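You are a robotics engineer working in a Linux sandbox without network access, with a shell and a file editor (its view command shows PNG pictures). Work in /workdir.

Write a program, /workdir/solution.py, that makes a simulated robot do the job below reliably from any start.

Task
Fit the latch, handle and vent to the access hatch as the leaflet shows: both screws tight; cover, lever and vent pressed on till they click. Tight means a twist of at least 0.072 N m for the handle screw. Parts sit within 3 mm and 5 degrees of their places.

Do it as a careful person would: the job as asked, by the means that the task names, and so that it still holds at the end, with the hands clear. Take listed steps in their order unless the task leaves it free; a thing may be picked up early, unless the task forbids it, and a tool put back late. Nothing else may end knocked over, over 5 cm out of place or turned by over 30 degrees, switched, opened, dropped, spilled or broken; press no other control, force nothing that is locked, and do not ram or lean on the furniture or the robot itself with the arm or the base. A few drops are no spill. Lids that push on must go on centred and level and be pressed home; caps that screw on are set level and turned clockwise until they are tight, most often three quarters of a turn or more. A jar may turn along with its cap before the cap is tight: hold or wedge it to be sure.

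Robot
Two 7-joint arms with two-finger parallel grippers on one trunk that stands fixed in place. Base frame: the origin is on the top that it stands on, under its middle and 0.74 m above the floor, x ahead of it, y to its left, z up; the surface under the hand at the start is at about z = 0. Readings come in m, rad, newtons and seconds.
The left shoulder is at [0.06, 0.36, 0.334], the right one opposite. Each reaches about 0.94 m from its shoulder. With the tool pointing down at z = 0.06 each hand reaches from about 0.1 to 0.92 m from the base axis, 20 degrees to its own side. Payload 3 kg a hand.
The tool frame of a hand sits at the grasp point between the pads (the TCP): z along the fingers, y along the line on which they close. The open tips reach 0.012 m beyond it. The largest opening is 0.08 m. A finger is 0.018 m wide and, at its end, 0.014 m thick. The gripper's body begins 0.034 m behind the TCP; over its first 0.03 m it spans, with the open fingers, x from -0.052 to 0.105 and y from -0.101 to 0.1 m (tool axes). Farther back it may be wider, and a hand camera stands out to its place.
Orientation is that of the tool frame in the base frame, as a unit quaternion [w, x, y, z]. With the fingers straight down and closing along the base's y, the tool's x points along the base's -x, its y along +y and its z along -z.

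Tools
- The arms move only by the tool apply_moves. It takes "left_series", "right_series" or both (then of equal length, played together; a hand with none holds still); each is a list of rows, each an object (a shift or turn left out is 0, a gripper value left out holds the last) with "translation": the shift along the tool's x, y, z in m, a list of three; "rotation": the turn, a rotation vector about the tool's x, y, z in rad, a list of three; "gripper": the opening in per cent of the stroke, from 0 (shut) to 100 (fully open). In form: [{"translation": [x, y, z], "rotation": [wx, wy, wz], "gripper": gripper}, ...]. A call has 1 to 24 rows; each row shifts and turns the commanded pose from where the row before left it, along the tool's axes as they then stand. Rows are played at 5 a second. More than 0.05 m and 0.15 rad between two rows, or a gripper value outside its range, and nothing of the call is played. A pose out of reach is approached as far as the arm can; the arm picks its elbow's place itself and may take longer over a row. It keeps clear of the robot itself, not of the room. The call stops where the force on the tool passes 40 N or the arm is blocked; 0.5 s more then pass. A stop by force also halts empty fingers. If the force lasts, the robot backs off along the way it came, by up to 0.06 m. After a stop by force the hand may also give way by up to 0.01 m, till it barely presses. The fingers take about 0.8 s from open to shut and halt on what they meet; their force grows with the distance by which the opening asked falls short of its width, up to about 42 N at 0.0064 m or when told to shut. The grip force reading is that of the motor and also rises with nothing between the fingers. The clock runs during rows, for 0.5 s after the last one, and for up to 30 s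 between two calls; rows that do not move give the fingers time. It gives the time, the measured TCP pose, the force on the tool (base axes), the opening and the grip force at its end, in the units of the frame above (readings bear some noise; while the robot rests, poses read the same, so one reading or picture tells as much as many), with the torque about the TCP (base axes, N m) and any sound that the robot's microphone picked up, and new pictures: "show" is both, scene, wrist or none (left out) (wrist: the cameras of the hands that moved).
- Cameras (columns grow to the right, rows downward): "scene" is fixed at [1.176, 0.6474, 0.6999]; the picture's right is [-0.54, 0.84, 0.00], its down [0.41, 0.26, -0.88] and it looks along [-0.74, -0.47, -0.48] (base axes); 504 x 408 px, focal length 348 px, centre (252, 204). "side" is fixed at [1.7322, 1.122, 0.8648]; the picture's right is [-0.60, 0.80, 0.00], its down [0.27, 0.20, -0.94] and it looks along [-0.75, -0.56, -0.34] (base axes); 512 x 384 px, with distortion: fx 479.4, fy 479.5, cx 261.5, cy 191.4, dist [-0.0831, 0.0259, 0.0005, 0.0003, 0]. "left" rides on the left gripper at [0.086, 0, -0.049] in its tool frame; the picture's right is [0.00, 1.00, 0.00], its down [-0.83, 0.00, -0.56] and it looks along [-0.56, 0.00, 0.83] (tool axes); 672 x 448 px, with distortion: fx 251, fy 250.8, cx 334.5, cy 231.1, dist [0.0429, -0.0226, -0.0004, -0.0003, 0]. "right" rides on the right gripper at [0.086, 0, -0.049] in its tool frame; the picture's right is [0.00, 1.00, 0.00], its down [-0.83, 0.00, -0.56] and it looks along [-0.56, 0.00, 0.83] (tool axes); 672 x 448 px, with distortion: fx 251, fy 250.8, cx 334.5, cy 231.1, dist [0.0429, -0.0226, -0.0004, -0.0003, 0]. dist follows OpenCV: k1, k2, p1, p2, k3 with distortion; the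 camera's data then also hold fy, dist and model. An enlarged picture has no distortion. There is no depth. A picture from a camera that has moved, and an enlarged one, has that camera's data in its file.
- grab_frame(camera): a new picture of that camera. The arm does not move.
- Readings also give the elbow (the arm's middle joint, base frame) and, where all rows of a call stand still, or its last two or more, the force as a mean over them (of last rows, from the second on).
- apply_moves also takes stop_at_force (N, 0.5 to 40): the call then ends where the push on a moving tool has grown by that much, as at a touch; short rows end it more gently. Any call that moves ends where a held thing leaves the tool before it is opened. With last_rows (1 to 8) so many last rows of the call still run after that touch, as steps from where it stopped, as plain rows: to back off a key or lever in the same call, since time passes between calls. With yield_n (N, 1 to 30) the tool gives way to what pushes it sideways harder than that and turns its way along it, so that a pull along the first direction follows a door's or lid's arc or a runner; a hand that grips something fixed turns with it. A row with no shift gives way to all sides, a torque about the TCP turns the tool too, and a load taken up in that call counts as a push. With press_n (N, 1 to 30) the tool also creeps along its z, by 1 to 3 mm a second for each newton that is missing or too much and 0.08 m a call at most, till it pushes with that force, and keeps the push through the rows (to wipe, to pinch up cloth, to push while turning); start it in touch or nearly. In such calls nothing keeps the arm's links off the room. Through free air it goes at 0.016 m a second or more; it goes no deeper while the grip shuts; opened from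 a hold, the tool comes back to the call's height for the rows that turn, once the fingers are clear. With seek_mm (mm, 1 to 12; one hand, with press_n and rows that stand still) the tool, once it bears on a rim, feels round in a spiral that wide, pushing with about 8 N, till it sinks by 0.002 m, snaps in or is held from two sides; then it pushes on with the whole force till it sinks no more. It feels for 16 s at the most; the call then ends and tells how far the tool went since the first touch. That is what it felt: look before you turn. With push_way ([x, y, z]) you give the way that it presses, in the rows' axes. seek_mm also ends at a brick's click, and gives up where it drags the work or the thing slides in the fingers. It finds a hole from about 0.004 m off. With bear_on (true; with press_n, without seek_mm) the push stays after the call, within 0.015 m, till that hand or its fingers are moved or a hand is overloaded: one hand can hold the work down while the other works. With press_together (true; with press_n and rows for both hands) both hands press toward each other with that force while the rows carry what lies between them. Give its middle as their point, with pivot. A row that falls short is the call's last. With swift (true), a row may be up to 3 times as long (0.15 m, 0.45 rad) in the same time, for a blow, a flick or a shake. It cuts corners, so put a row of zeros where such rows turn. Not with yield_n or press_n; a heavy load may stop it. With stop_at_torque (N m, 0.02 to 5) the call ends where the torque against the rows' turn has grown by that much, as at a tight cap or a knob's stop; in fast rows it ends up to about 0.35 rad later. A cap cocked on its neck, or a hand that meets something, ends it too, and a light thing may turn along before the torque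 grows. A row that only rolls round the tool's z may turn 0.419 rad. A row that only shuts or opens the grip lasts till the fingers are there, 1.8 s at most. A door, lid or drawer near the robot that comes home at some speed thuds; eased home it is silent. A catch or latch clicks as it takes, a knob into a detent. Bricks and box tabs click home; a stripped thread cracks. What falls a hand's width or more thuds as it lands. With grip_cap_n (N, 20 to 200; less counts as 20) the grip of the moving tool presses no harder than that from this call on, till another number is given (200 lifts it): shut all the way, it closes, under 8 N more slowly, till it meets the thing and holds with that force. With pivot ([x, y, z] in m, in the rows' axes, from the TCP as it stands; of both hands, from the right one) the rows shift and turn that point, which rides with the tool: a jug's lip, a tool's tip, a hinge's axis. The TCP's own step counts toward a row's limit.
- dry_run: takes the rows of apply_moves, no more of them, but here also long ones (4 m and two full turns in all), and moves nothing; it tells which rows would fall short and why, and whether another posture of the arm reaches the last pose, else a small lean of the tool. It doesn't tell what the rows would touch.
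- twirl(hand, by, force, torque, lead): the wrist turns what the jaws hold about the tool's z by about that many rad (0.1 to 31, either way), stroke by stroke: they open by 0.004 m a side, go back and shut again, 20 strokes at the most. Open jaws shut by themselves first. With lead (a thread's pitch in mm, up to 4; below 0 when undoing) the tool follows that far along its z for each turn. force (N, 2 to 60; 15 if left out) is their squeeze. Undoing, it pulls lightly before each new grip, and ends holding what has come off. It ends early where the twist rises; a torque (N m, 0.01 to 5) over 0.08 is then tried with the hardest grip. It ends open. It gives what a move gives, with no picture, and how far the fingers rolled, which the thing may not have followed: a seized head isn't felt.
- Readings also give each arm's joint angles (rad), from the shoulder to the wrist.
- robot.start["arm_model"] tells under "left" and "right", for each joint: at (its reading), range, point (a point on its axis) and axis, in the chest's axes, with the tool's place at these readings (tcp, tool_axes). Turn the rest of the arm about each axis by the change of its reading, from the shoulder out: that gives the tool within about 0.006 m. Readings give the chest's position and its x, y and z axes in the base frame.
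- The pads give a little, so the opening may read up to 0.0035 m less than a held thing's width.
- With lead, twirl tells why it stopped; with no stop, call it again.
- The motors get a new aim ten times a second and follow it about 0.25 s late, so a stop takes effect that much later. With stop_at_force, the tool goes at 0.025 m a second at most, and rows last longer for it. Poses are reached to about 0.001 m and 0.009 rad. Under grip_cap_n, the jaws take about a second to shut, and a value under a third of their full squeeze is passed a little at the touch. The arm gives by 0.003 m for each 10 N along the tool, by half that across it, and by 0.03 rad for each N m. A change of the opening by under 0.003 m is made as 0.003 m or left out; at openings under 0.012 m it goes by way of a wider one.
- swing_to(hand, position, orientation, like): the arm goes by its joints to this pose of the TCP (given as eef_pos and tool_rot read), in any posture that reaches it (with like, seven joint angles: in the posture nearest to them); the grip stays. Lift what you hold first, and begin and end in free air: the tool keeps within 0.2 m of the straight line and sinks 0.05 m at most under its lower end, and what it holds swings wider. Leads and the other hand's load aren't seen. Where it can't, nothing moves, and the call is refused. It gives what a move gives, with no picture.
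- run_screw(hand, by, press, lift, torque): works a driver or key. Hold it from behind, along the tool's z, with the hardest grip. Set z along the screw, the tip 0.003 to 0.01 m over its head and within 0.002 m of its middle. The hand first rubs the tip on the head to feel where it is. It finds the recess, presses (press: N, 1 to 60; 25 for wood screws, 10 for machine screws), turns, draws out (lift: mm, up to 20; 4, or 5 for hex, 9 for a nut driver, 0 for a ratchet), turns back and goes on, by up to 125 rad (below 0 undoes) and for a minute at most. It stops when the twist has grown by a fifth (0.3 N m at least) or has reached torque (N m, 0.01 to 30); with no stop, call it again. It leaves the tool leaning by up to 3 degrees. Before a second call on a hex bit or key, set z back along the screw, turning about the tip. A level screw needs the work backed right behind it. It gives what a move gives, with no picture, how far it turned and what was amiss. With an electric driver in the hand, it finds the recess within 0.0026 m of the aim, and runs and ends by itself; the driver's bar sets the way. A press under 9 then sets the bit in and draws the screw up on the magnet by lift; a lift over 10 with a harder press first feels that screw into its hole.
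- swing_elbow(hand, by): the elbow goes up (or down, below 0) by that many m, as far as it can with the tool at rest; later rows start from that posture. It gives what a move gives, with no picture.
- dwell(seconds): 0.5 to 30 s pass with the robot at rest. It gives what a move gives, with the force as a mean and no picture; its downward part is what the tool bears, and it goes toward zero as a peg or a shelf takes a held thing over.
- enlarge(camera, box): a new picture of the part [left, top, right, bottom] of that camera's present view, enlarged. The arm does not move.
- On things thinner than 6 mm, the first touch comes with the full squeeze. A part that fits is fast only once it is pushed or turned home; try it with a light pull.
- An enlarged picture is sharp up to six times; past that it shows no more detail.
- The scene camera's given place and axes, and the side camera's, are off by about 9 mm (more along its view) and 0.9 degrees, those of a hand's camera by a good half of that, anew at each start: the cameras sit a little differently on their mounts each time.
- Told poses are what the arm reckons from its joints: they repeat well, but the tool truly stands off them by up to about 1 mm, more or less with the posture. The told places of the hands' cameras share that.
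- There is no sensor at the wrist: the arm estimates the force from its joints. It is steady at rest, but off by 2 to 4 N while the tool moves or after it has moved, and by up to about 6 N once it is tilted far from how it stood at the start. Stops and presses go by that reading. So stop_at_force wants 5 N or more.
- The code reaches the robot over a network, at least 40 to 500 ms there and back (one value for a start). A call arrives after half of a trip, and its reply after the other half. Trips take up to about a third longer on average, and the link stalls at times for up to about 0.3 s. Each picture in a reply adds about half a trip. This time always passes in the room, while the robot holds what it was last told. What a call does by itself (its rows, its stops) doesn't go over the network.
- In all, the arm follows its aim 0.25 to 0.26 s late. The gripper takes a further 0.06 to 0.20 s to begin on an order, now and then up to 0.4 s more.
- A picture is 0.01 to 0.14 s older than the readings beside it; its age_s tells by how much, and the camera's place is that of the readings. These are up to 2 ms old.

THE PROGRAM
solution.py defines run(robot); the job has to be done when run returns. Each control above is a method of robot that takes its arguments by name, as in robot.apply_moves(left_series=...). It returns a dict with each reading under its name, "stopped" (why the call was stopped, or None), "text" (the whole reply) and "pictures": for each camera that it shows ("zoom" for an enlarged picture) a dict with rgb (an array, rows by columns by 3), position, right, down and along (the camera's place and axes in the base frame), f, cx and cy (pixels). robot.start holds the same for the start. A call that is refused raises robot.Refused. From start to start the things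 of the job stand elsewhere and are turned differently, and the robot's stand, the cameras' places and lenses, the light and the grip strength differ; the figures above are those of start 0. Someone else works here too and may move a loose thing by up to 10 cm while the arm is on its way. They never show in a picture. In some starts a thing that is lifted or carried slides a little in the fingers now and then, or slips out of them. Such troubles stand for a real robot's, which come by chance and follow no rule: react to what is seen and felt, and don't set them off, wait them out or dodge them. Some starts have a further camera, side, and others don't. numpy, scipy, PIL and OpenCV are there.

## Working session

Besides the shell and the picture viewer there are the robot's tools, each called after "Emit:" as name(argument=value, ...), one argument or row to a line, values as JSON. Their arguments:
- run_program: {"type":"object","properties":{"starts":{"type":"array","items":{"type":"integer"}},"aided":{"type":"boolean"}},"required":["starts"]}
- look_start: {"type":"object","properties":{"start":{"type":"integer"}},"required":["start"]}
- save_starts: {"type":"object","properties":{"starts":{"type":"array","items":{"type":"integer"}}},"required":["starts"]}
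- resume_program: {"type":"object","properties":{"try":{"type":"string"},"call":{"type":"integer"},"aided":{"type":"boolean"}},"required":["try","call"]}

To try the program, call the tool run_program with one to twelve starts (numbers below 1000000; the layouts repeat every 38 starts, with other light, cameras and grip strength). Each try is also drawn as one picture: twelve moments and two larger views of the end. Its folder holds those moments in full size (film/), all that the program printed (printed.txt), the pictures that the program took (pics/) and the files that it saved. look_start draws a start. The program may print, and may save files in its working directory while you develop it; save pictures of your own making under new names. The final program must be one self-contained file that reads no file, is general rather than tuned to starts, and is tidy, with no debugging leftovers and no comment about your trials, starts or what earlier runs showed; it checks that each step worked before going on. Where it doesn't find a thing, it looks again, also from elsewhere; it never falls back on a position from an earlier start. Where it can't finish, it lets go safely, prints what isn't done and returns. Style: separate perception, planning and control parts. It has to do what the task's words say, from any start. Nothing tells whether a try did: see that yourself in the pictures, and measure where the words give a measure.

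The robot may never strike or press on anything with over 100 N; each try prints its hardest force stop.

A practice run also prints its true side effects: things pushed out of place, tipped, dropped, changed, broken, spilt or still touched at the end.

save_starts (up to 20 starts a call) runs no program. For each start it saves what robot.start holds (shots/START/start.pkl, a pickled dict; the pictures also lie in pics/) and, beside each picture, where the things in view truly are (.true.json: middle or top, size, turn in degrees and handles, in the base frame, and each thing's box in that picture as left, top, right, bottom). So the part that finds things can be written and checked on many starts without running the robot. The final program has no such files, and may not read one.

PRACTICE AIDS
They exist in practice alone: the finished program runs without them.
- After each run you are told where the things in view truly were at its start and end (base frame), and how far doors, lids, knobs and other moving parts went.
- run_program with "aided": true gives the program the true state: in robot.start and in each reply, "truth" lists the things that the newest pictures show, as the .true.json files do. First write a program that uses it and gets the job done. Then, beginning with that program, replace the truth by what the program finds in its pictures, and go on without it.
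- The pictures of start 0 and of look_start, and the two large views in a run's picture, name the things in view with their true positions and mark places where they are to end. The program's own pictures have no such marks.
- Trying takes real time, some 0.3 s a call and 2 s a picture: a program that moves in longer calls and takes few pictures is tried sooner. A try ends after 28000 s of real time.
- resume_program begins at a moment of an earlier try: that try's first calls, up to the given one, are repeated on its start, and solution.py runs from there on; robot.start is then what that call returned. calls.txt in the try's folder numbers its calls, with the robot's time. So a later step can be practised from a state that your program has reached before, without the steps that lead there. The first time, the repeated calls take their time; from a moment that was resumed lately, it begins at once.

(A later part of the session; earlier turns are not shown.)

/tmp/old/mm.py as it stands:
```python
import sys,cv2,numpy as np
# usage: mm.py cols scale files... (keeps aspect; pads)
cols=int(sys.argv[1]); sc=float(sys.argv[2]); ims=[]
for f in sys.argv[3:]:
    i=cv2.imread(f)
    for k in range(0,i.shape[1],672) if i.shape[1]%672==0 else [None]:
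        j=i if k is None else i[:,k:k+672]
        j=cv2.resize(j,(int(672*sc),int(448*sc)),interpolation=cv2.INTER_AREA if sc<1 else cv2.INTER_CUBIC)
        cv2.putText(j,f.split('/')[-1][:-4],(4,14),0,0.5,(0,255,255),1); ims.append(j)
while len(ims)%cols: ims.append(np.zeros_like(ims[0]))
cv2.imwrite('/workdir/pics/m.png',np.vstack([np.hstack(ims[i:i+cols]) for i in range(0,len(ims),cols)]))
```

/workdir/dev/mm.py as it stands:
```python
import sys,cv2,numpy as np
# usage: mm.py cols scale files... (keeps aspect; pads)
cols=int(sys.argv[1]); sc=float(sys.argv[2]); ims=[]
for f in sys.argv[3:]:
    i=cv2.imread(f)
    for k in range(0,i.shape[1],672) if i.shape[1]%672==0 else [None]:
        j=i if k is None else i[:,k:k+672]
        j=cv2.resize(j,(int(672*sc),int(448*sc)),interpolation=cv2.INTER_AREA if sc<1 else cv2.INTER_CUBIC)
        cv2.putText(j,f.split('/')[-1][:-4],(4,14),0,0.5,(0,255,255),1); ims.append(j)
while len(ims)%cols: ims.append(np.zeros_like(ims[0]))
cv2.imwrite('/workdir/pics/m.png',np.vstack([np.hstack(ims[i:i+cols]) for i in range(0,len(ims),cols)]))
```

View /workdir/runs/051_start429/film.png

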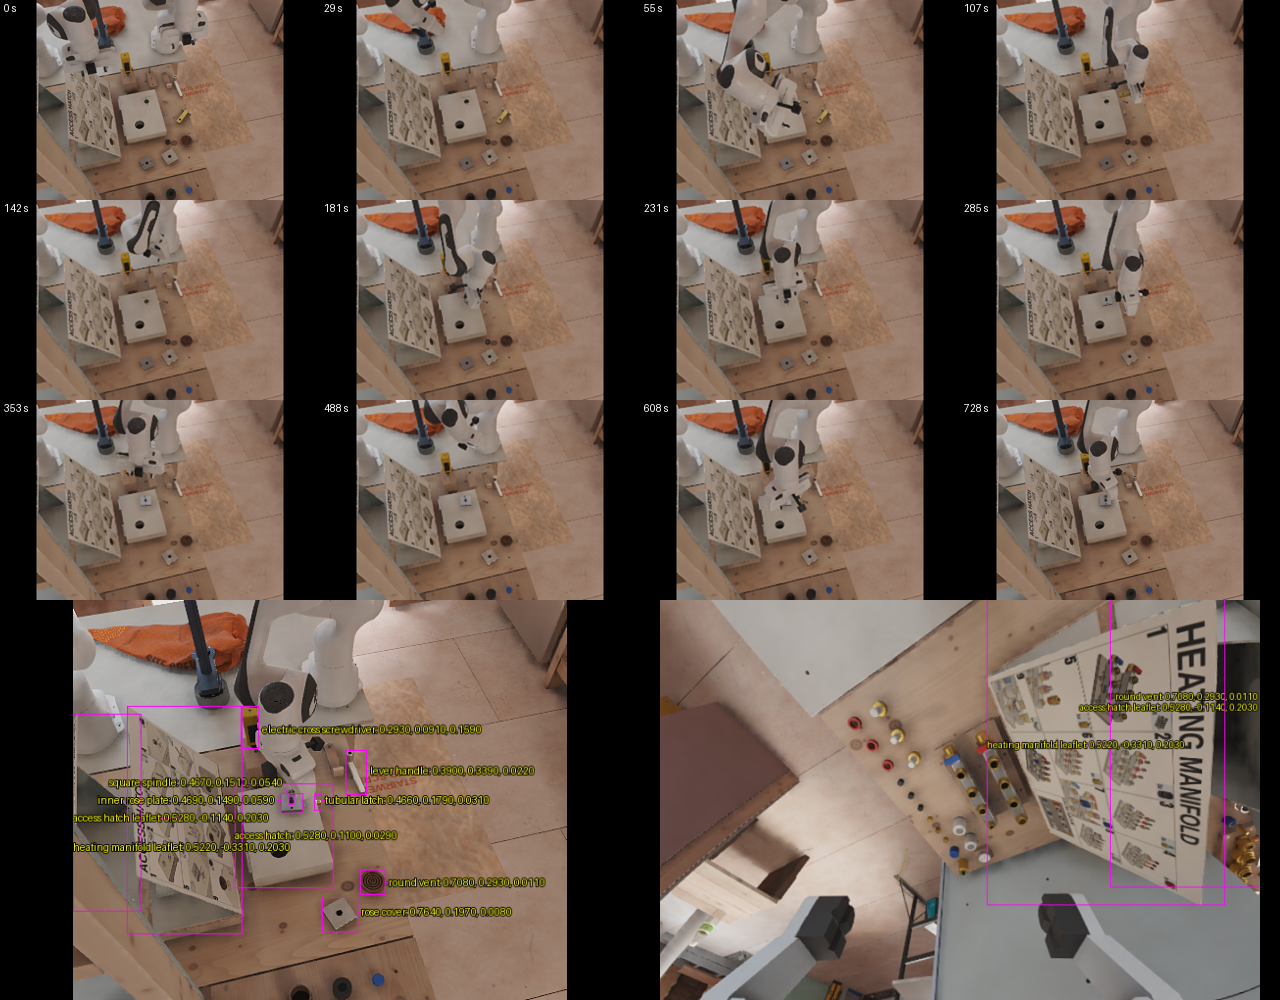

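```bash
cd /workdir; awk '$2>250 && $2<365' runs/051_start429/calls.txt | awk '{printf "%s:%s:%s  ", $1,$2,substr($4,1,5)}'; echo; P=runs/051_start429/pics; ls $P/*_zoom.png | awk -F/ '{split($NF,a,"_"); if (a[1]+0>=185 && a[1]+0<=300) print a[1]}' | sort -n | tr '\n' ' '; F=$(ls $P/*_zoom.png | awk -F/ '{split($NF,a,"_"); if (a[1]+0>=200 && a[1]+0<=300) print a[1], $0}' | sort -n | cut -d' ' -f2 | head -30); python dev/mm.py 5 0.48 $F
```

```text
144:250.8:apply  145:253.5:apply  146:253.6:enlar  147:257.0:swing  148:257.1:enlar  149:257.4:enlar  150:258.5:apply  151:258.6:enlar  152:259.0:enlar  153:259.9:apply  154:263.3:apply  155:264.3:apply  156:265.6:apply  157:266.8:apply  158:268.2:swing  159:268.2:enlar  160:270.9:swing  161:270.9:enlar  162:273.5:swing  163:273.6:enlar  164:277.0:swing  165:277.1:enlar  166:285.2:swing  167:285.3:enlar  168:286.7:apply  169:291.5:apply  170:292.6:apply  171:295.4:apply  172:295.5:enlar  173:297.8:swing  174:297.8:enlar  175:299.0:apply  176:301.2:apply  177:302.1:apply  178:303.5:apply  179:304.7:apply  180:306.0:swing  181:306.1:enlar  182:309.6:swing  183:309.6:enlar  184:315.4:swing  185:317.3:swing  186:317.4:enlar  187:318.6:apply  188:321.2:apply  189:322.1:apply  190:323.9:apply  191:324.0:enlar  192:326.3:swing  193:329.6:swing  194:329.6:enlar  195:330.1:enlar  196:331.4:apply  197:331.5:enlar  198:332.0:enlar  199:332.9:apply  200:334.9:apply  201:336.6:apply  202:336.7:enlar  203:339.1:apply  204:340.0:apply  205:342.0:apply  206:343.3:apply  207:345.3:swing  208:345.4:enlar  209:347.9:swing  210:348.0:enlar  211:350.0:swing  212:350.1:enlar  213:353.4:swing  214:353.5:enlar  215:355.6:swing  216:355.7:enlar  217:358.7:swing  218:358.8:enlar  219:360.5:swing  220:360.6:enlar  221:363.9:swing  222:364.0:enlar  
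188 191 193 195 198 203 205 213 215 219 224 227 228 230 231 236 242 244 246 249 251 253 255 257 259 261 263 266 268 270 273 276 278 281 283 285 288 290 292 294 297 299 
```

View /workdir/pics/m.png

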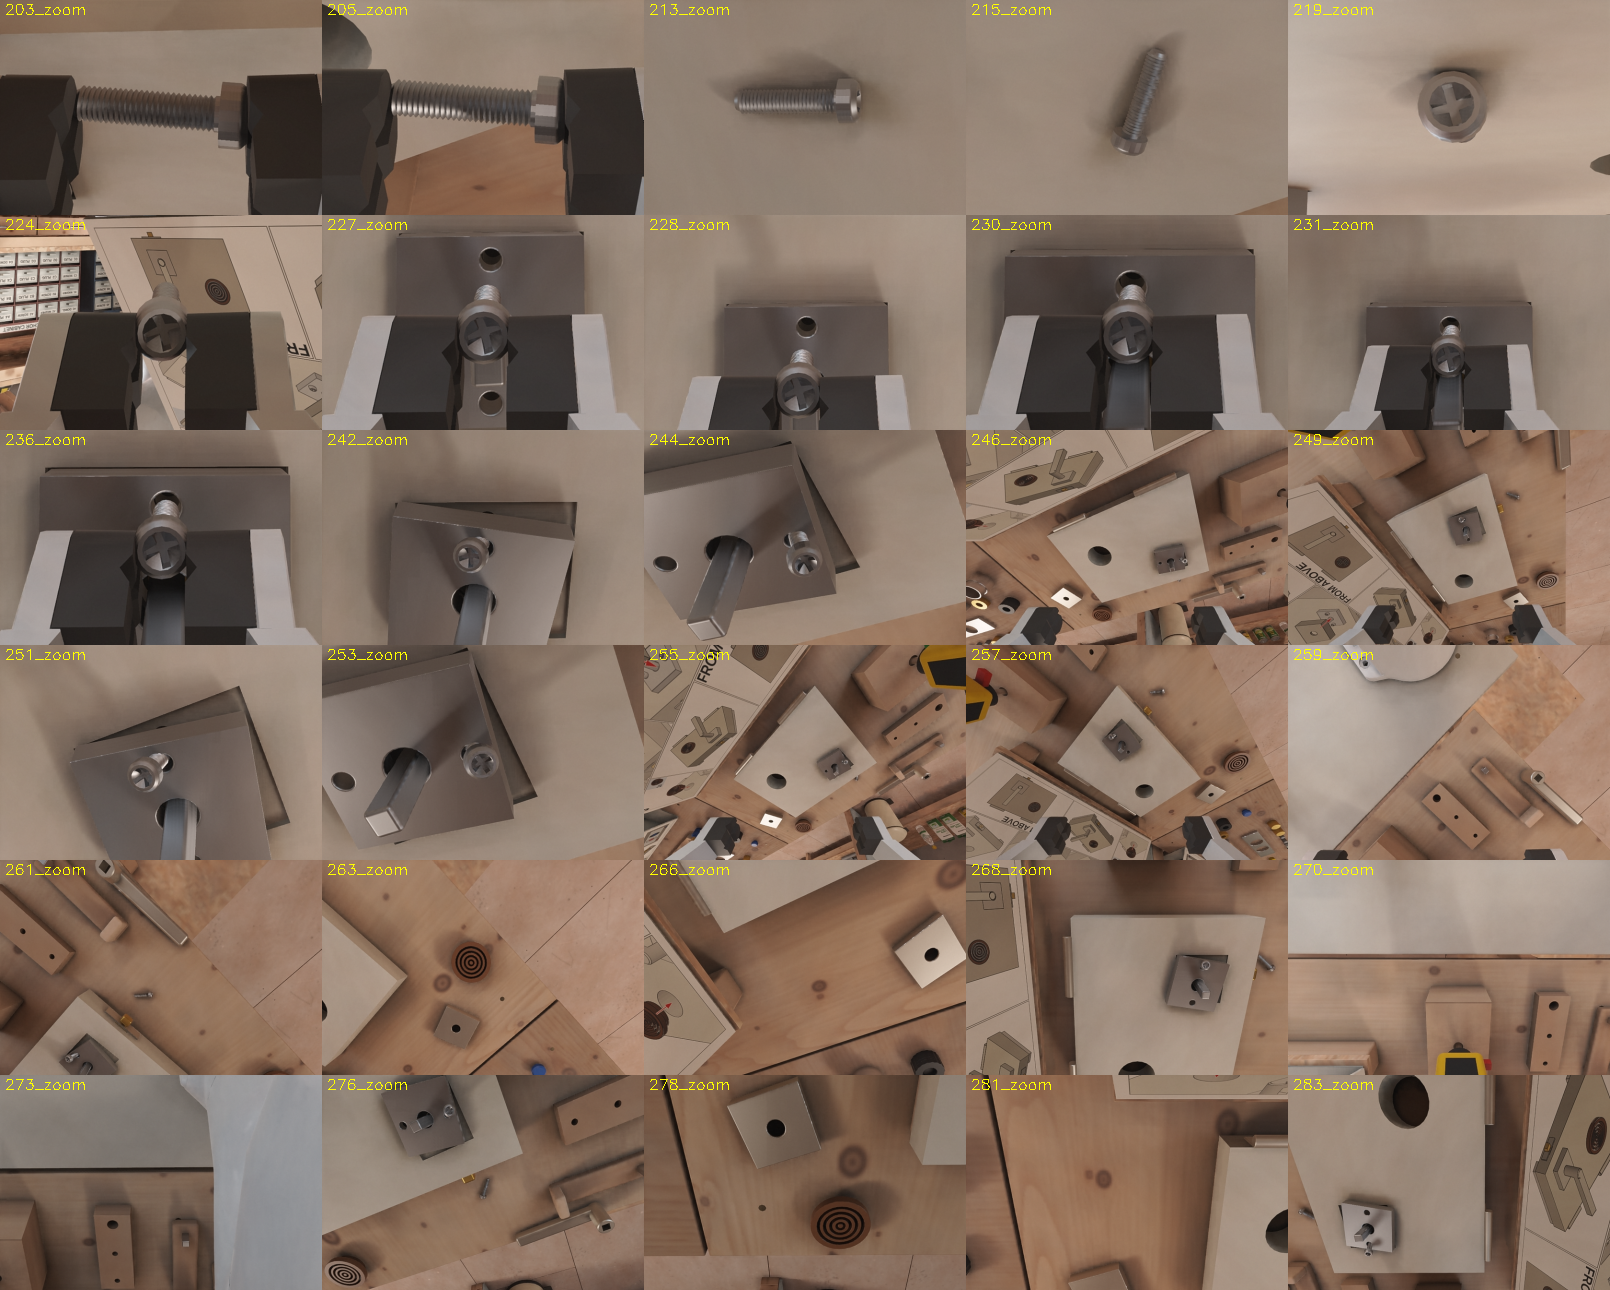

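```bash
cd /workdir; wc -l src/*.py; cat src/j_job.py
```

```text
   126 src/a_geometry.py
    99 src/b_models.py
   191 src/b_parts.py
   246 src/c_perception.py
   368 src/c_search.py
   109 src/d_kinematics.py
   307 src/e_planning.py
   237 src/f_choices.py
   342 src/f_moves.py
   165 src/g_control.py
   318 src/h_sight.py
   204 src/i_handling.py
   381 src/j_job.py
  3093 total


# ======================================================================================
# The job
# ======================================================================================

# How many millimetres short of home a part may be, and how many degrees askew: once it has entered
# its seat and only has to be pushed on, and when it is fitted. A screw is fitted when it stands in its hole.
ENTERED = {LATCH: (35, 7), SPINDLE: (5, 7), CASSETTE: (11, 25), PLATE: (1.5, 4), SCREW: (8, 6.5),
           COVER: (5, 7), LEVER: (12, 7), VENT: (8, 10)}
FITTED = {**ENTERED, LATCH: (1.5, 5), CASSETTE: (2.5, 8), COVER: (1.5, 3), LEVER: (2, 4), VENT: (1.5, 3)}
SCREWED_DOWN = {SCREW: (2.5, 12)}


class Job:
    ATTEMPTS = 14
    SNAP_FORCES = (20, 31, 37)
    SCREW_TORQUE = 0.12
    ROCK = 7 * DEG
    # How many millimetres aside a part is aimed, try by try.
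    AIMS = np.array([(0, 0), (0, 0), (0.9, 0), (-0.9, 0), (0, 0.9), (0, -0.9),
                     (1.3, 1.3), (-1.3, -1.3), (1.3, -1.3), (-1.3, 1.3)])
    # For the parts that the fingertips press: the height to press at, and the opening to do it with.
    PRESSED = {CASSETTE: (11.5 * MM, 17 * MM), COVER: (14.8 * MM, 30 * MM), VENT: (20.7 * MM, 20 * MM)}

    def __init__(self, robot):
        self.robot, self.world = robot, World()
        self.pair = [Handling(Hand(robot, side, self.world)) for side in ("right", "left")]
        self.handling = self.pair[0]

    @property
    def hand(self):
        return self.handling.hand

    @property
    def sight(self):
        return self.handling.sight

    def steps(self):
        fitting = [(f"fit the {part.name}", functools.partial(self.fit, part)) for part in self.world.parts]
        cover = [part.kind for part in self.world.parts].index(COVER)
        return [("find the hatch and the parts", self.get_ready), *fitting[:cover],
                ("tighten the screws", self.tighten_screws), *fitting[cover:]]

    def get_ready(self):
        world = self.world
        world.bench = look_for_bench([handling.hand for handling in self.pair[::-1]])
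        world.driver.pose = world.bench @ DRIVER_IN_HOLDER
        poses = [world.bench @ frame((x, y, 0.25), downward(0)) for x in (0, 0.25, 0.5) for y in (0, 0.1, 0.2)]
        self.pair.sort(key=lambda handling: sum(len(handling.hand.arm.postures(pose)) > 0 for pose in poses))
        idle, self.handling = self.pair
        idle.rest()
        self.sight.survey()

    # Sharing the work between the hands

    def roles(self):
        """The helping and the working hand. They swap after every second time that the work was cramped."""
        return self.pair[::-1] if self.world.cramps // 2 % 2 else self.pair

    def use(self, handling):
        if handling is not self.handling:
            self.handling.rest()
            self.handling = handling
        if not self.sight.is_calibrated:
            self.sight.calibrate()

    def give_driver(self, holder):
        """Sees to it that the driver is in that hand, or else in its holder."""
        for handling in self.pair:
            if handling.held is self.world.driver and handling is not holder:
                self.use(handling)
                self.return_driver()
        if holder is not None and holder.held is not self.world.driver:
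            self.use(holder)
            self.take_driver()

    def arrange_for_fitting(self):
        """Where the work was cramped, the helping hand holds the tall driver out of the way."""
        helper, worker = self.roles()
        self.give_driver(helper if self.world.cramps % 2 or helper.held is self.world.driver else None)
        self.use(worker)

    # Fitting a part

    def fit(self, part):
        self.arrange_for_fitting()
        kind, pose = part.kind, self.look_at_seat(part)
        is_there = self.sits(part, pose, ENTERED)
        if kind in (COVER, LEVER, VENT) and (kind is LEVER or part.presses > 1) and not self.has_snapped():
            is_there = False
        if not is_there and not any(self.deliver(part) for _ in range(5)):
            raise Trouble(f"the {part.name} can't be held the right way")
        if kind is LATCH:
            self.push_latch(part)
        elif kind in (COVER, VENT) or kind is CASSETTE and is_there and not self.sits(part, pose, FITTED):
            self.press(part)
        self.check(part)

    def has_snapped(self):
        return "snap" in self.world.sounds or "click" in self.world.sounds

    def sits(self, part, pose, limits):
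        """Whether a part at that pose is in its seat, within the limits."""
        if pose is None:
            return False
        aside, out, angle = misfit(self.world, part, pose)
        return aside < 2.2 * MM and out < limits[part.kind][0] * MM and angle < limits[part.kind][1] * DEG

    def look_at_seat(self, part):
        """The pose of a part that may be at its seat, if it is seen there."""
        if part.taken_from is None or self.handling.held is part or not may_be_at_seat(self.world, part):
            return None
        part.pose = self.sight.inspect(part)
        part.last_place = place_of(self.world.hatch.pose @ part.seat.home) if part.pose is None else None
        return part.pose

    def deliver(self, part):
        """Brings a part to its seat and lets go. Tells False if that takes a new plan or another grip."""
        hand, reach = self.hand, self.handling.fetch(part)
        self.world.sounds, part.presses = "", 0
        try:
            self.insert(part, reach)
        except Slid:
            hand.get_clear()
            return False
        is_lever = part.kind is LEVER
        if is_lever and holds_neck(inverse(hand.load[1])) and self.sits(part, hand.pose @ hand.load[1], ENTERED):
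            self.press_lever(part)
        self.handling.let_go(reach.opening, [inverse(reach.tool) @ pose for pose in reach.out])
        return not is_lever or self.has_snapped()

    def align(self, part):
        """Measures the part in the fingers, and the seat from the same place."""
        world = self.world
        seat = apply(release_pose(world, part), part.kind.corners).mean(0)
        size = (-0.035, 0.035) if part.kind is SCREW else (-0.055, 0.055)
        self.sight.measure_load(part)
        picture = self.hand.zoom(level_points(frame(seat * (1, 1, 0)), size, size, HATCH_TOP))
        self.sight.refit_hatch([picture], seat, anchor_of(world, part))

    def insert(self, part, reach):
        """Brings the held part into its seat. After a miss it looks again and aims a little aside."""
        hand, world = self.hand, self.world
        reach = reach._replace(held=hand.load[1])
        goal = inverse(world.hatch.pose) @ reach.tool @ reach.held
        way = world.hatch.pose[:3, :3] @ part.seat.way
        across = axes_from(way, EY if abs(way[2]) else EZ)[:, :2] * MM

        def aim():
            self.align(part)
            tool = world.hatch.pose @ goal @ inverse(hand.load[1])
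            if not still_serves(hand, part, reach, tool):
                raise Slid(f"the {part.name} has slid in the fingers")
            end = moved(tool, across @ self.AIMS[part.misses % len(self.AIMS)])
            hand.glide(moved(end, -way))
            return moved(end, -way), end

        hand.go(*reach.over[::-1], reach.tool, *reach.out, without=[part])
        aim()
        for _ in self.AIMS:
            (start, end), held = aim(), hand.load[1]
            is_in = hand.feel_along(end, step=3 * MM) < 1.5 * MM or self.sits(part, hand.pose @ held, ENTERED)
            if is_in and part.kind is SCREW:
                # A screw that misses its hole swings in the fingers without any force to speak of.
                hand.glide(start, step=4 * MM)
                self.sight.measure_load(part)
                is_in = (not has_shifted(SCREW, held, hand.load[1], 3 * MM)
                         and hand.feel_along(end, step=3 * MM) < 1.5 * MM)
            if is_in:
                return
            part.misses += 1
            hand.glide(start, step=8 * MM)
        self.handling.put_away()
        raise Trouble(f"the {part.name} does not go into its seat")

    def push_latch(self, latch):
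        """Pushes the latch home by its faceplate, with a finger on either side of the bolt."""
        hand, world = self.hand, self.world
        home = world.hatch.pose @ latch.seat.home
        out = max((inverse(home) @ latch.pose)[1, 3], 0) + 8 * MM
        hand.set_opening(24 * MM)
        ends = [home @ frame((0, 69 * MM, 13.5 * MM), downward(yaw)) for yaw in (90 * DEG, -90 * DEG)]
        paths = [[moved(end, home[:3, 1] * out + EZ * 0.05), moved(end, home[:3, 1] * out), end] for end in ends]
        choices = cheapest(hand.space(without=[latch]), hand.joints, [(0, path) for path in paths], 2)
        above, before, end = hand.go_to_any(choices)
        if hand.feel_along(before) < 2 * MM:
            hand.feel_along(end, step=3 * MM)
            latch.pose = home
        hand.glide(before, above)

    def snap_on(self, tool):
        """Pushes down past a pose of the tool, harder each time, till a part is heard to snap on."""
        for force in self.SNAP_FORCES:
            self.hand.glide(moved(tool, -EZ * 20 * MM), step=1.2 * MM, stop_at_force=force)
            if self.has_snapped():
                break
        self.hand.glide(self.hand.pose)

    def press_lever(self, lever):
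        """Presses the held lever on. First it is rocked to and fro, since the spindle has play and may stand turned."""
        hand, home = self.hand, self.world.hatch.pose @ lever.seat.home
        tools = [home @ turn(EZ, angle) @ inverse(home) @ hand.aim for angle in (self.ROCK, -self.ROCK, 0)]
        is_free = hand.space(without=self.world.riders()).hand_gaps(tools) > 0
        for tool in (*itertools.compress(tools[:2], is_free), tools[2]):
            hand.glide(tool, step=4 * MM)
        self.snap_on(home @ inverse(hand.load[1]))

    def press(self, part):
        """Presses a part down with the fingertips, one of them on its highest side."""
        hand, world = self.hand, self.world
        height, opening = self.PRESSED[part.kind]
        top = world.hatch.pose @ part.seat.home @ shift(z=height + Grasps.TIP)
        hand.set_opening(opening)
        tools = [frame(place_of(top), downward(yaw_of(top) + yaw)) for yaw in np.arange(12) * 30 * DEG]
        room = hand.space(without=[part]).hand_gaps([moved(tool, EZ * 3 * MM) for tool in tools])
        options = [(10 * abs(tool[:3, 0] @ part.pose[:3, 2]), [moved(tool, EZ * 0.05), tool])
                   for tool, gap in zip(tools, room) if gap > 0.5 * MM]
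        above, tool = hand.go_to_any(cheapest(hand.space(without=[part]), hand.joints, options, 3))
        part.presses += 1
        if part.kind is CASSETTE:
            hand.feel_along(tool, step=2 * MM)
        elif hand.feel_along(moved(tool, EZ * 2 * MM)) < 12 * MM:
            self.snap_on(tool)
        hand.glide(above)
        part.pose = seated_like(world, part, part.pose)

    def check(self, part):
        """Looks whether the part is at home in its seat."""
        pose = self.sight.inspect(part)
        if pose is None:
            raise Trouble(f"the {part.name} is not at its seat")
        part.pose = pose
        if not self.sits(part, pose, FITTED):
            aside, out, angle = misfit(self.world, part, pose)
            raise Trouble(f"the {part.name} is {aside / MM:.1f} mm beside its seat, {out / MM:.1f} mm out of it "
                          f"and {angle / DEG:.0f} degrees askew")
        if part.kind in (COVER, LEVER, VENT) and not self.has_snapped():
            raise Trouble(f"the {part.name} was not heard to snap on")
        part.pose, part.fitted = pose if part.kind is SCREW else seated_like(self.world, part, pose), True

    # The screws

    def tighten_screws(self):
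        """Drives each screw home, puts the driver back, and looks whether the heads are down."""
        screws = [part for part in self.world.parts if part.kind is SCREW]
        for screw in screws:
            if not screw.fitted:
                self.fit(screw)
        for screw in screws:
            if not screw.is_tight:
                self.drive(screw)
        self.give_driver(None)
        for screw in screws:
            pose = self.look_at_seat(screw)
            screw.fitted = self.sits(screw, pose, ENTERED)
            screw.is_tight = screw.is_tight and self.sits(screw, pose, SCREWED_DOWN)
        if not all(screw.is_tight for screw in screws):
            raise Trouble("a screw is not tight")

    def take_driver(self):
        hand, driver = self.hand, self.world.driver
        upright = self.world.bench @ DRIVER_IN_HOLDER
        points = apply(upright, DRIVER.corners)
        pictures = self.sight.views(points[points[:, 2] > 0.08], 0.22, 45 * DEG, 2, without=[driver])
        fit = self.sight.match(driver, pictures, [upright @ turn(EZ, yaw * DEG) for yaw in range(-80, 81, 20)],
                               spread(2, 2, 0.5, 2, 2, 8), 4 * MM, 2)
        if fit.score < 0.55:
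            raise Trouble("the driver is not in its holder")
        driver.pose = fit.pose
        from_behind = grasps_of(DRIVER).poses[:, 2, 2] < -0.999
        transfer = best_transfer(Access(hand, DRIVER, driver.pose, 20 * MM, [driver], -0.08 * EZ, wanted=from_behind))
        if not transfer:
            raise Cramped("the hand can't get at the driver")
        self.handling.take(driver, transfer[1])

    def drive(self, screw):
        """Sets the bit over a screw and runs it in, till the twist rises with the head down."""
        worker = self.roles()[1]
        self.give_driver(worker)
        self.use(worker)
        hand, world, driver = self.hand, self.world, self.world.driver

        def tool_at(yaw, height):
            return flat(*apply(screw.pose, SCREW_TOP) + EZ * height, yaw) @ inverse(hand.load[1])

        head, solids = apply(screw.pose, SCREW.corners), world.solids([screw])
        options = []
        for yaw in np.arange(12) * 30 * DEG:
            poses = [tool_at(yaw, 0.04), tool_at(yaw, -0.015)]
            if hand.space().hand_gaps(poses).min() > 15 * MM:
                options.append((3 * hidden(head, place_of(poses[1] @ hand.TOLD_MOUNT), solids).mean(), poses))
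        above = hand.go_to_any(cheapest(hand.space(), hand.joints, options, 3))[0]
        yaw = yaw_of(above @ hand.load[1])
        for height in (25 * MM, 14 * MM):
            self.sight.measure_load(driver)
            hand.glide(tool_at(yaw, height))
            if not self.sight.glance(screw, spread(1.5, 1.5, 0.3, 1, 1, 0), 0.55):
                hand.glide(above)
                screw.fitted = False
                raise Trouble(f"the {screw.name} is not where it was")
        hand.glide(tool_at(yaw, 5 * MM))
        reply = hand.read(self.robot.run_screw(hand=hand.side, by=120, press=10, lift=4, torque=self.SCREW_TORQUE))
        hand.aim, head_down = hand.pose, apply(world.hatch.pose @ screw.seat.home, SCREW_TOP)
        is_down = place_of(hand.pose @ hand.load[1])[2] < head_down[2] - 1.5 * MM
        hand.glide(moved(hand.pose, EZ * 0.045))
        # The hatch may have turned along in the end.
        self.sight.locate_hatch()
        screw.is_tight = "twist has grown" in (reply["stopped"] or "") and is_down
        screw.fitted = screw.is_tight
        if not screw.is_tight:
            raise Trouble(f"the {screw.name} did not get tight")
        screw.pose = seated_like(world, screw, screw.pose)

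    def return_driver(self):
        hand, world, driver = self.hand, self.world, self.world.driver
        self.sight.measure_load(driver)
        for yaw in (0, 12, -12, 22, -22, 45, -45, 90, -90, 135, -135, 180):
            upright = DRIVER_IN_HOLDER @ turn(EZ, yaw * DEG)
            transfer = plan_leaving(hand, driver, world.bench @ upright, -0.072 * EZ)
            if transfer:
                break
        else:
            raise Trouble("the driver can't be got to its holder")
        reach = transfer[1]
        hand.go(*reach.over[::-1], reach.tool, *reach.out, without=[driver])
        for x, y in 2 * MM * self.AIMS:
            self.sight.measure_load(driver)
            tool = world.bench @ shift(x, y) @ upright @ inverse(hand.load[1])
            hand.glide(moved(tool, EZ * 0.072))
            if hand.feel_along(tool) < 4 * MM:
                return self.handling.let_go(reach.opening, [inverse(reach.tool) @ pose for pose in reach.out])
            hand.glide(moved(tool, EZ * 0.075))
        raise Trouble("the driver does not go into its holder")

    # Going on after trouble

    def recover(self, attempt):
        """Gets the hand clear and brings what is known up to date, more thoroughly every other time."""
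        hand, handling = self.hand, self.handling
        handling.note_drop()
        hand.get_clear()
        if self.world.is_surveyed and self.sight.is_calibrated:
            self.sight.locate_hatch()
            if attempt % 2 and handling.held is None:
                self.sight.review()
            elif attempt % 2 and handling.held is not self.world.driver:
                handling.empty_hand()

    def insist(self, name, step):
        self.world.sounds, self.world.cramps = "", 0
        for attempt in range(self.ATTEMPTS):
            try:
                if attempt:
                    self.recover(attempt - 1)
                step()
                return True
            except Exception as trouble:
                print(f"Trouble while trying to {name}: {trouble}.")
                if isinstance(trouble, Cramped) or len(self.world.mishaps) > 2:
                    self.world.cramps += 1
                    self.world.mishaps.clear()
        return False

    def withdraw(self):
        """Leaves both hands empty and clear of everything."""
        self.handling.put_away()
        self.give_driver(None)
        self.hand.get_clear()

    def run(self):
        steps = self.steps()
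        while steps and self.insist(*steps[0]):
            steps.pop(0)
        if not self.insist("put everything down", self.withdraw):
            steps.append(("put everything down", self.withdraw))
        print("Not done: " + ", ".join(name for name, _ in steps) + "." if steps else "Done.")


def run(robot):
    Job(robot).run()
```

```bash
cd /workdir; cat src/g_control.py
```

```text
# ======================================================================================
# Control: one arm with its gripper and camera
# ======================================================================================

class Hand:
    FULL_OPENING = 0.08
    TOLD_MOUNT = frame((0.086, 0, -0.049), axes_from((-0.5623, 0, 0.8269), (-0.8269, 0, -0.5623)))

    def __init__(self, robot, side, world):
        self.robot, self.side, self.world = robot, side, world
        self.arm = Arm(robot.start, side)
        self.load = None
        self.read(robot.start)
        self.aim = self.pose
        self.mount, self.camera_shifts = np.eye(4), []
        self.lens = self.picture_of(robot.start["pictures"][side])

    def read(self, reply):
        w, x, y, z = reply[f"{self.side}_tool_rot"]
        self.pose = frame(reply[f"{self.side}_eef_pos"], Rotation.from_quat([x, y, z, w]).as_matrix())
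        self.joints = np.array(reply[f"{self.side}_joint angles"])
        self.opening = reply[f"{self.side}_finger_gap"]
        self.force = np.array(reply[f"{self.side}_wrist_force"])
        self.world.sounds += reply.get("heard") or ""
        centres = self.arm.spheres(self.arm.links(self.joints[None]))[0]
        # Near the other arm's foot, the robot would swing its elbow away by itself.
        radii = self.arm.radii + np.where(self.arm.sphere_links <= 1, 0.055, 0.02)
        self.world.arms[self.side] = ([(True, frame(c), np.full(3, r)) for c, r in zip(centres, radii)]
                                      + [(False, self.pose @ shift(0.025, 0, -0.08), np.array([0.11, 0.13, 0.12]))])
        return reply

    def space(self, opening=None, without=()):
        return Space(self.world, self.arm, self.opening if opening is None else opening, self.load, without)

    def go(self, pose, *onward, posture=None, without=()):
        """Swings through free air to the pose, in a posture from which it can glide through the onward ones."""
        ranked = self.space(without=without).ranked_postures(self.joints, pose, *onward)
        goals = [posture] if posture is not None else [joints for joints, _ in itertools.islice(ranked, 3)]
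        for _ in range(3):
            route = next(filter(None, (self.space().route(self.joints, goal) for goal in goals)), None)
            if route is None or all(map(self.swing, route[:-1])) and self.swing(route[-1], pose):
                break
        if not self.is_at(pose):
            raise Unreachable("there is no free way for the arm")

    def is_at(self, pose):
        return max(difference(self.aim, pose)) < 1e-4

    def go_to_any(self, options):
        """Goes to the start of the first of the options (cost, poses, posture) that it can get to."""
        for _, poses, posture in options:
            with contextlib.suppress(Unreachable):
                self.go(poses[0], posture=posture)
                return poses
        raise Unreachable("the arm can't reach the place")

    def swing(self, joints, pose=None):
        """Goes by the joints and tells whether the arm kept to them.

        A swing that is refused is made in halves, or along a straight line once it is short.
        """
        pose = self.arm.forward(joints) if pose is None else pose
        x, y, z, w = Rotation.from_matrix(pose[:3, :3]).as_quat()
        try:
            self.settle(pose, self.read(self.robot.swing_to(hand=self.side, position=pose[:3, 3].tolist(),
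                                                            orientation=[w, x, y, z], like=joints.tolist())))
        except self.robot.Refused:
            if np.abs(joints - self.joints).max() > 0.45:
                return self.swing((self.joints + joints) / 2) and self.swing(joints, pose)
            self.glide(self.arm.forward((self.joints + joints) / 2), pose)
        if not self.is_at(pose):
            raise Unreachable("the arm did not get to where it was sent")
        return np.abs(joints - self.joints).max() < 0.4

    def settle(self, wanted, reply):
        """Keeps track of the pose that the motors aim at, and of whether the load is still there."""
        distance, angle = difference(self.pose, wanted)
        give = 8 * MM + 0.4 * MM * np.linalg.norm(self.force)
        self.aim = self.pose if reply["stopped"] or distance > give or angle > 0.1 else wanted
        is_slack = self.opening < 1 * MM or reply[f"{self.side}_grasp_force"] < 2
        if self.load is not None and (is_slack or "left the" in (reply["stopped"] or "")):
            name, self.load = self.load[0].name, None
            raise Trouble(f"the {name} slipped out of the fingers")

    def play(self, rows, **options):
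        return self.read(self.robot.apply_moves(**{f"{self.side}_series": rows}, **options))

    def glide(self, *poses, step=15 * MM, **options):
        """Moves along straight lines through the poses, by at most a step per row. Tells how far short it ended."""
        path = [self.aim]
        for pose in poses:
            distance, angle = difference(path[-1], pose)
            count = max(1, math.ceil(max(distance / step, angle / min(8 * step, 0.14))))
            path += [blend(path[-1], pose, (i + 1) / count) for i in range(count)]
        for first in range(0, len(path) - 1, 24):
            part = path[first:first + 25]
            steps = [inverse(a) @ b for a, b in zip(part, part[1:])]
            reply = self.play([{"translation": s[:3, 3].tolist(), "rotation": vector_of(s[:3, :3]).tolist()}
                               for s in steps], **options)
            self.settle(part[-1], reply)
            if self.aim is not part[-1]:
                break
        return difference(self.pose, poses[-1])[0]

    def feel_along(self, *poses, force=8, step=4 * MM):
        """Glides till it meets something. A stop that does not come again at the same place was no touch."""
        poses, before = list(poses), np.inf
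        while True:
            short = self.glide(poses[0], step=step, stop_at_force=force)
            if short < 1.5 * MM and len(poses) > 1:
                poses, before = poses[1:], np.inf
            elif short < 1.5 * MM or before - short < 2 * MM:
                return difference(self.pose, poses[-1])[0]
            else:
                before = short
                self.glide(blend(self.pose, poses[0], -3 * MM / short))

    def get_clear(self):
        """Lifts the hand into free air."""
        lifted = self.space().lifted(self.aim)
        if lifted is not None and difference(lifted, self.aim)[0] > 1 * MM:
            self.glide(lifted, step=8 * MM)

    def set_opening(self, opening):
        if abs(opening - self.opening) > 1.5 * MM:
            self.play([{"gripper": float(np.clip(100 * opening / self.FULL_OPENING, 0, 100))}])

    def open_wide(self, *places):
        """Takes the empty fingers out of the camera's view, if there is room for that here and at the places."""
        is_free = self.load is None and self.space(self.FULL_OPENING).gaps([self.pose, *places]).min() > Space.FREE
        if is_free:
            self.set_opening(self.FULL_OPENING)
        return is_free

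    def grip(self, force):
        """Shuts the fingers. A stop by force halts them, so they are then told again."""
        for _ in range(3):
            if not self.play([{"gripper": 0}], grip_cap_n=force)["stopped"]:
                return
            self.aim = self.pose

    def zoom(self, points, margin=0.0, is_of_load=False):
        """An enlarged picture of the part of the view that holds the points."""
        pixels, depth = self.lens.project(np.array(points), self.pose @ self.TOLD_MOUNT @ self.mount)
        low, high = np.clip([pixels.min(0), pixels.max(0)], 0, self.lens.size)
        half = (high - low) / 2 + margin * self.lens.focal / depth.min()
        half = self.lens.size / 2 * np.clip((2 * half / self.lens.size).max(), 1 / 6, 1)
        middle = np.clip((low + high) / 2, half, self.lens.size - half)
        reply = self.robot.enlarge(camera=self.side, box=[*(middle - half).tolist(), *(middle + half).tolist()])
        picture = self.picture_of(reply["pictures"]["zoom"])
        self.pose = picture.told @ inverse(self.TOLD_MOUNT)
        picture.in_the_way = hand_shape(self.opening).placed(self.pose)[:9]
        if self.load is not None and not is_of_load:
            picture.in_the_way += self.load[0].shape.placed(self.pose @ self.load[1])
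        return picture

    def wide_picture(self):
        return self.picture_of(self.robot.grab_frame(camera=self.side)["pictures"][self.side])

    def picture_of(self, data):
        """The camera's told places stand off the tool's readings by a steady shift, which is taken out."""
        self.camera_shifts.append(data["position"] - place_of(self.pose @ self.TOLD_MOUNT))
        return Picture({**data, "position": data["position"] - np.median(self.camera_shifts, 0)}, self.mount)
```

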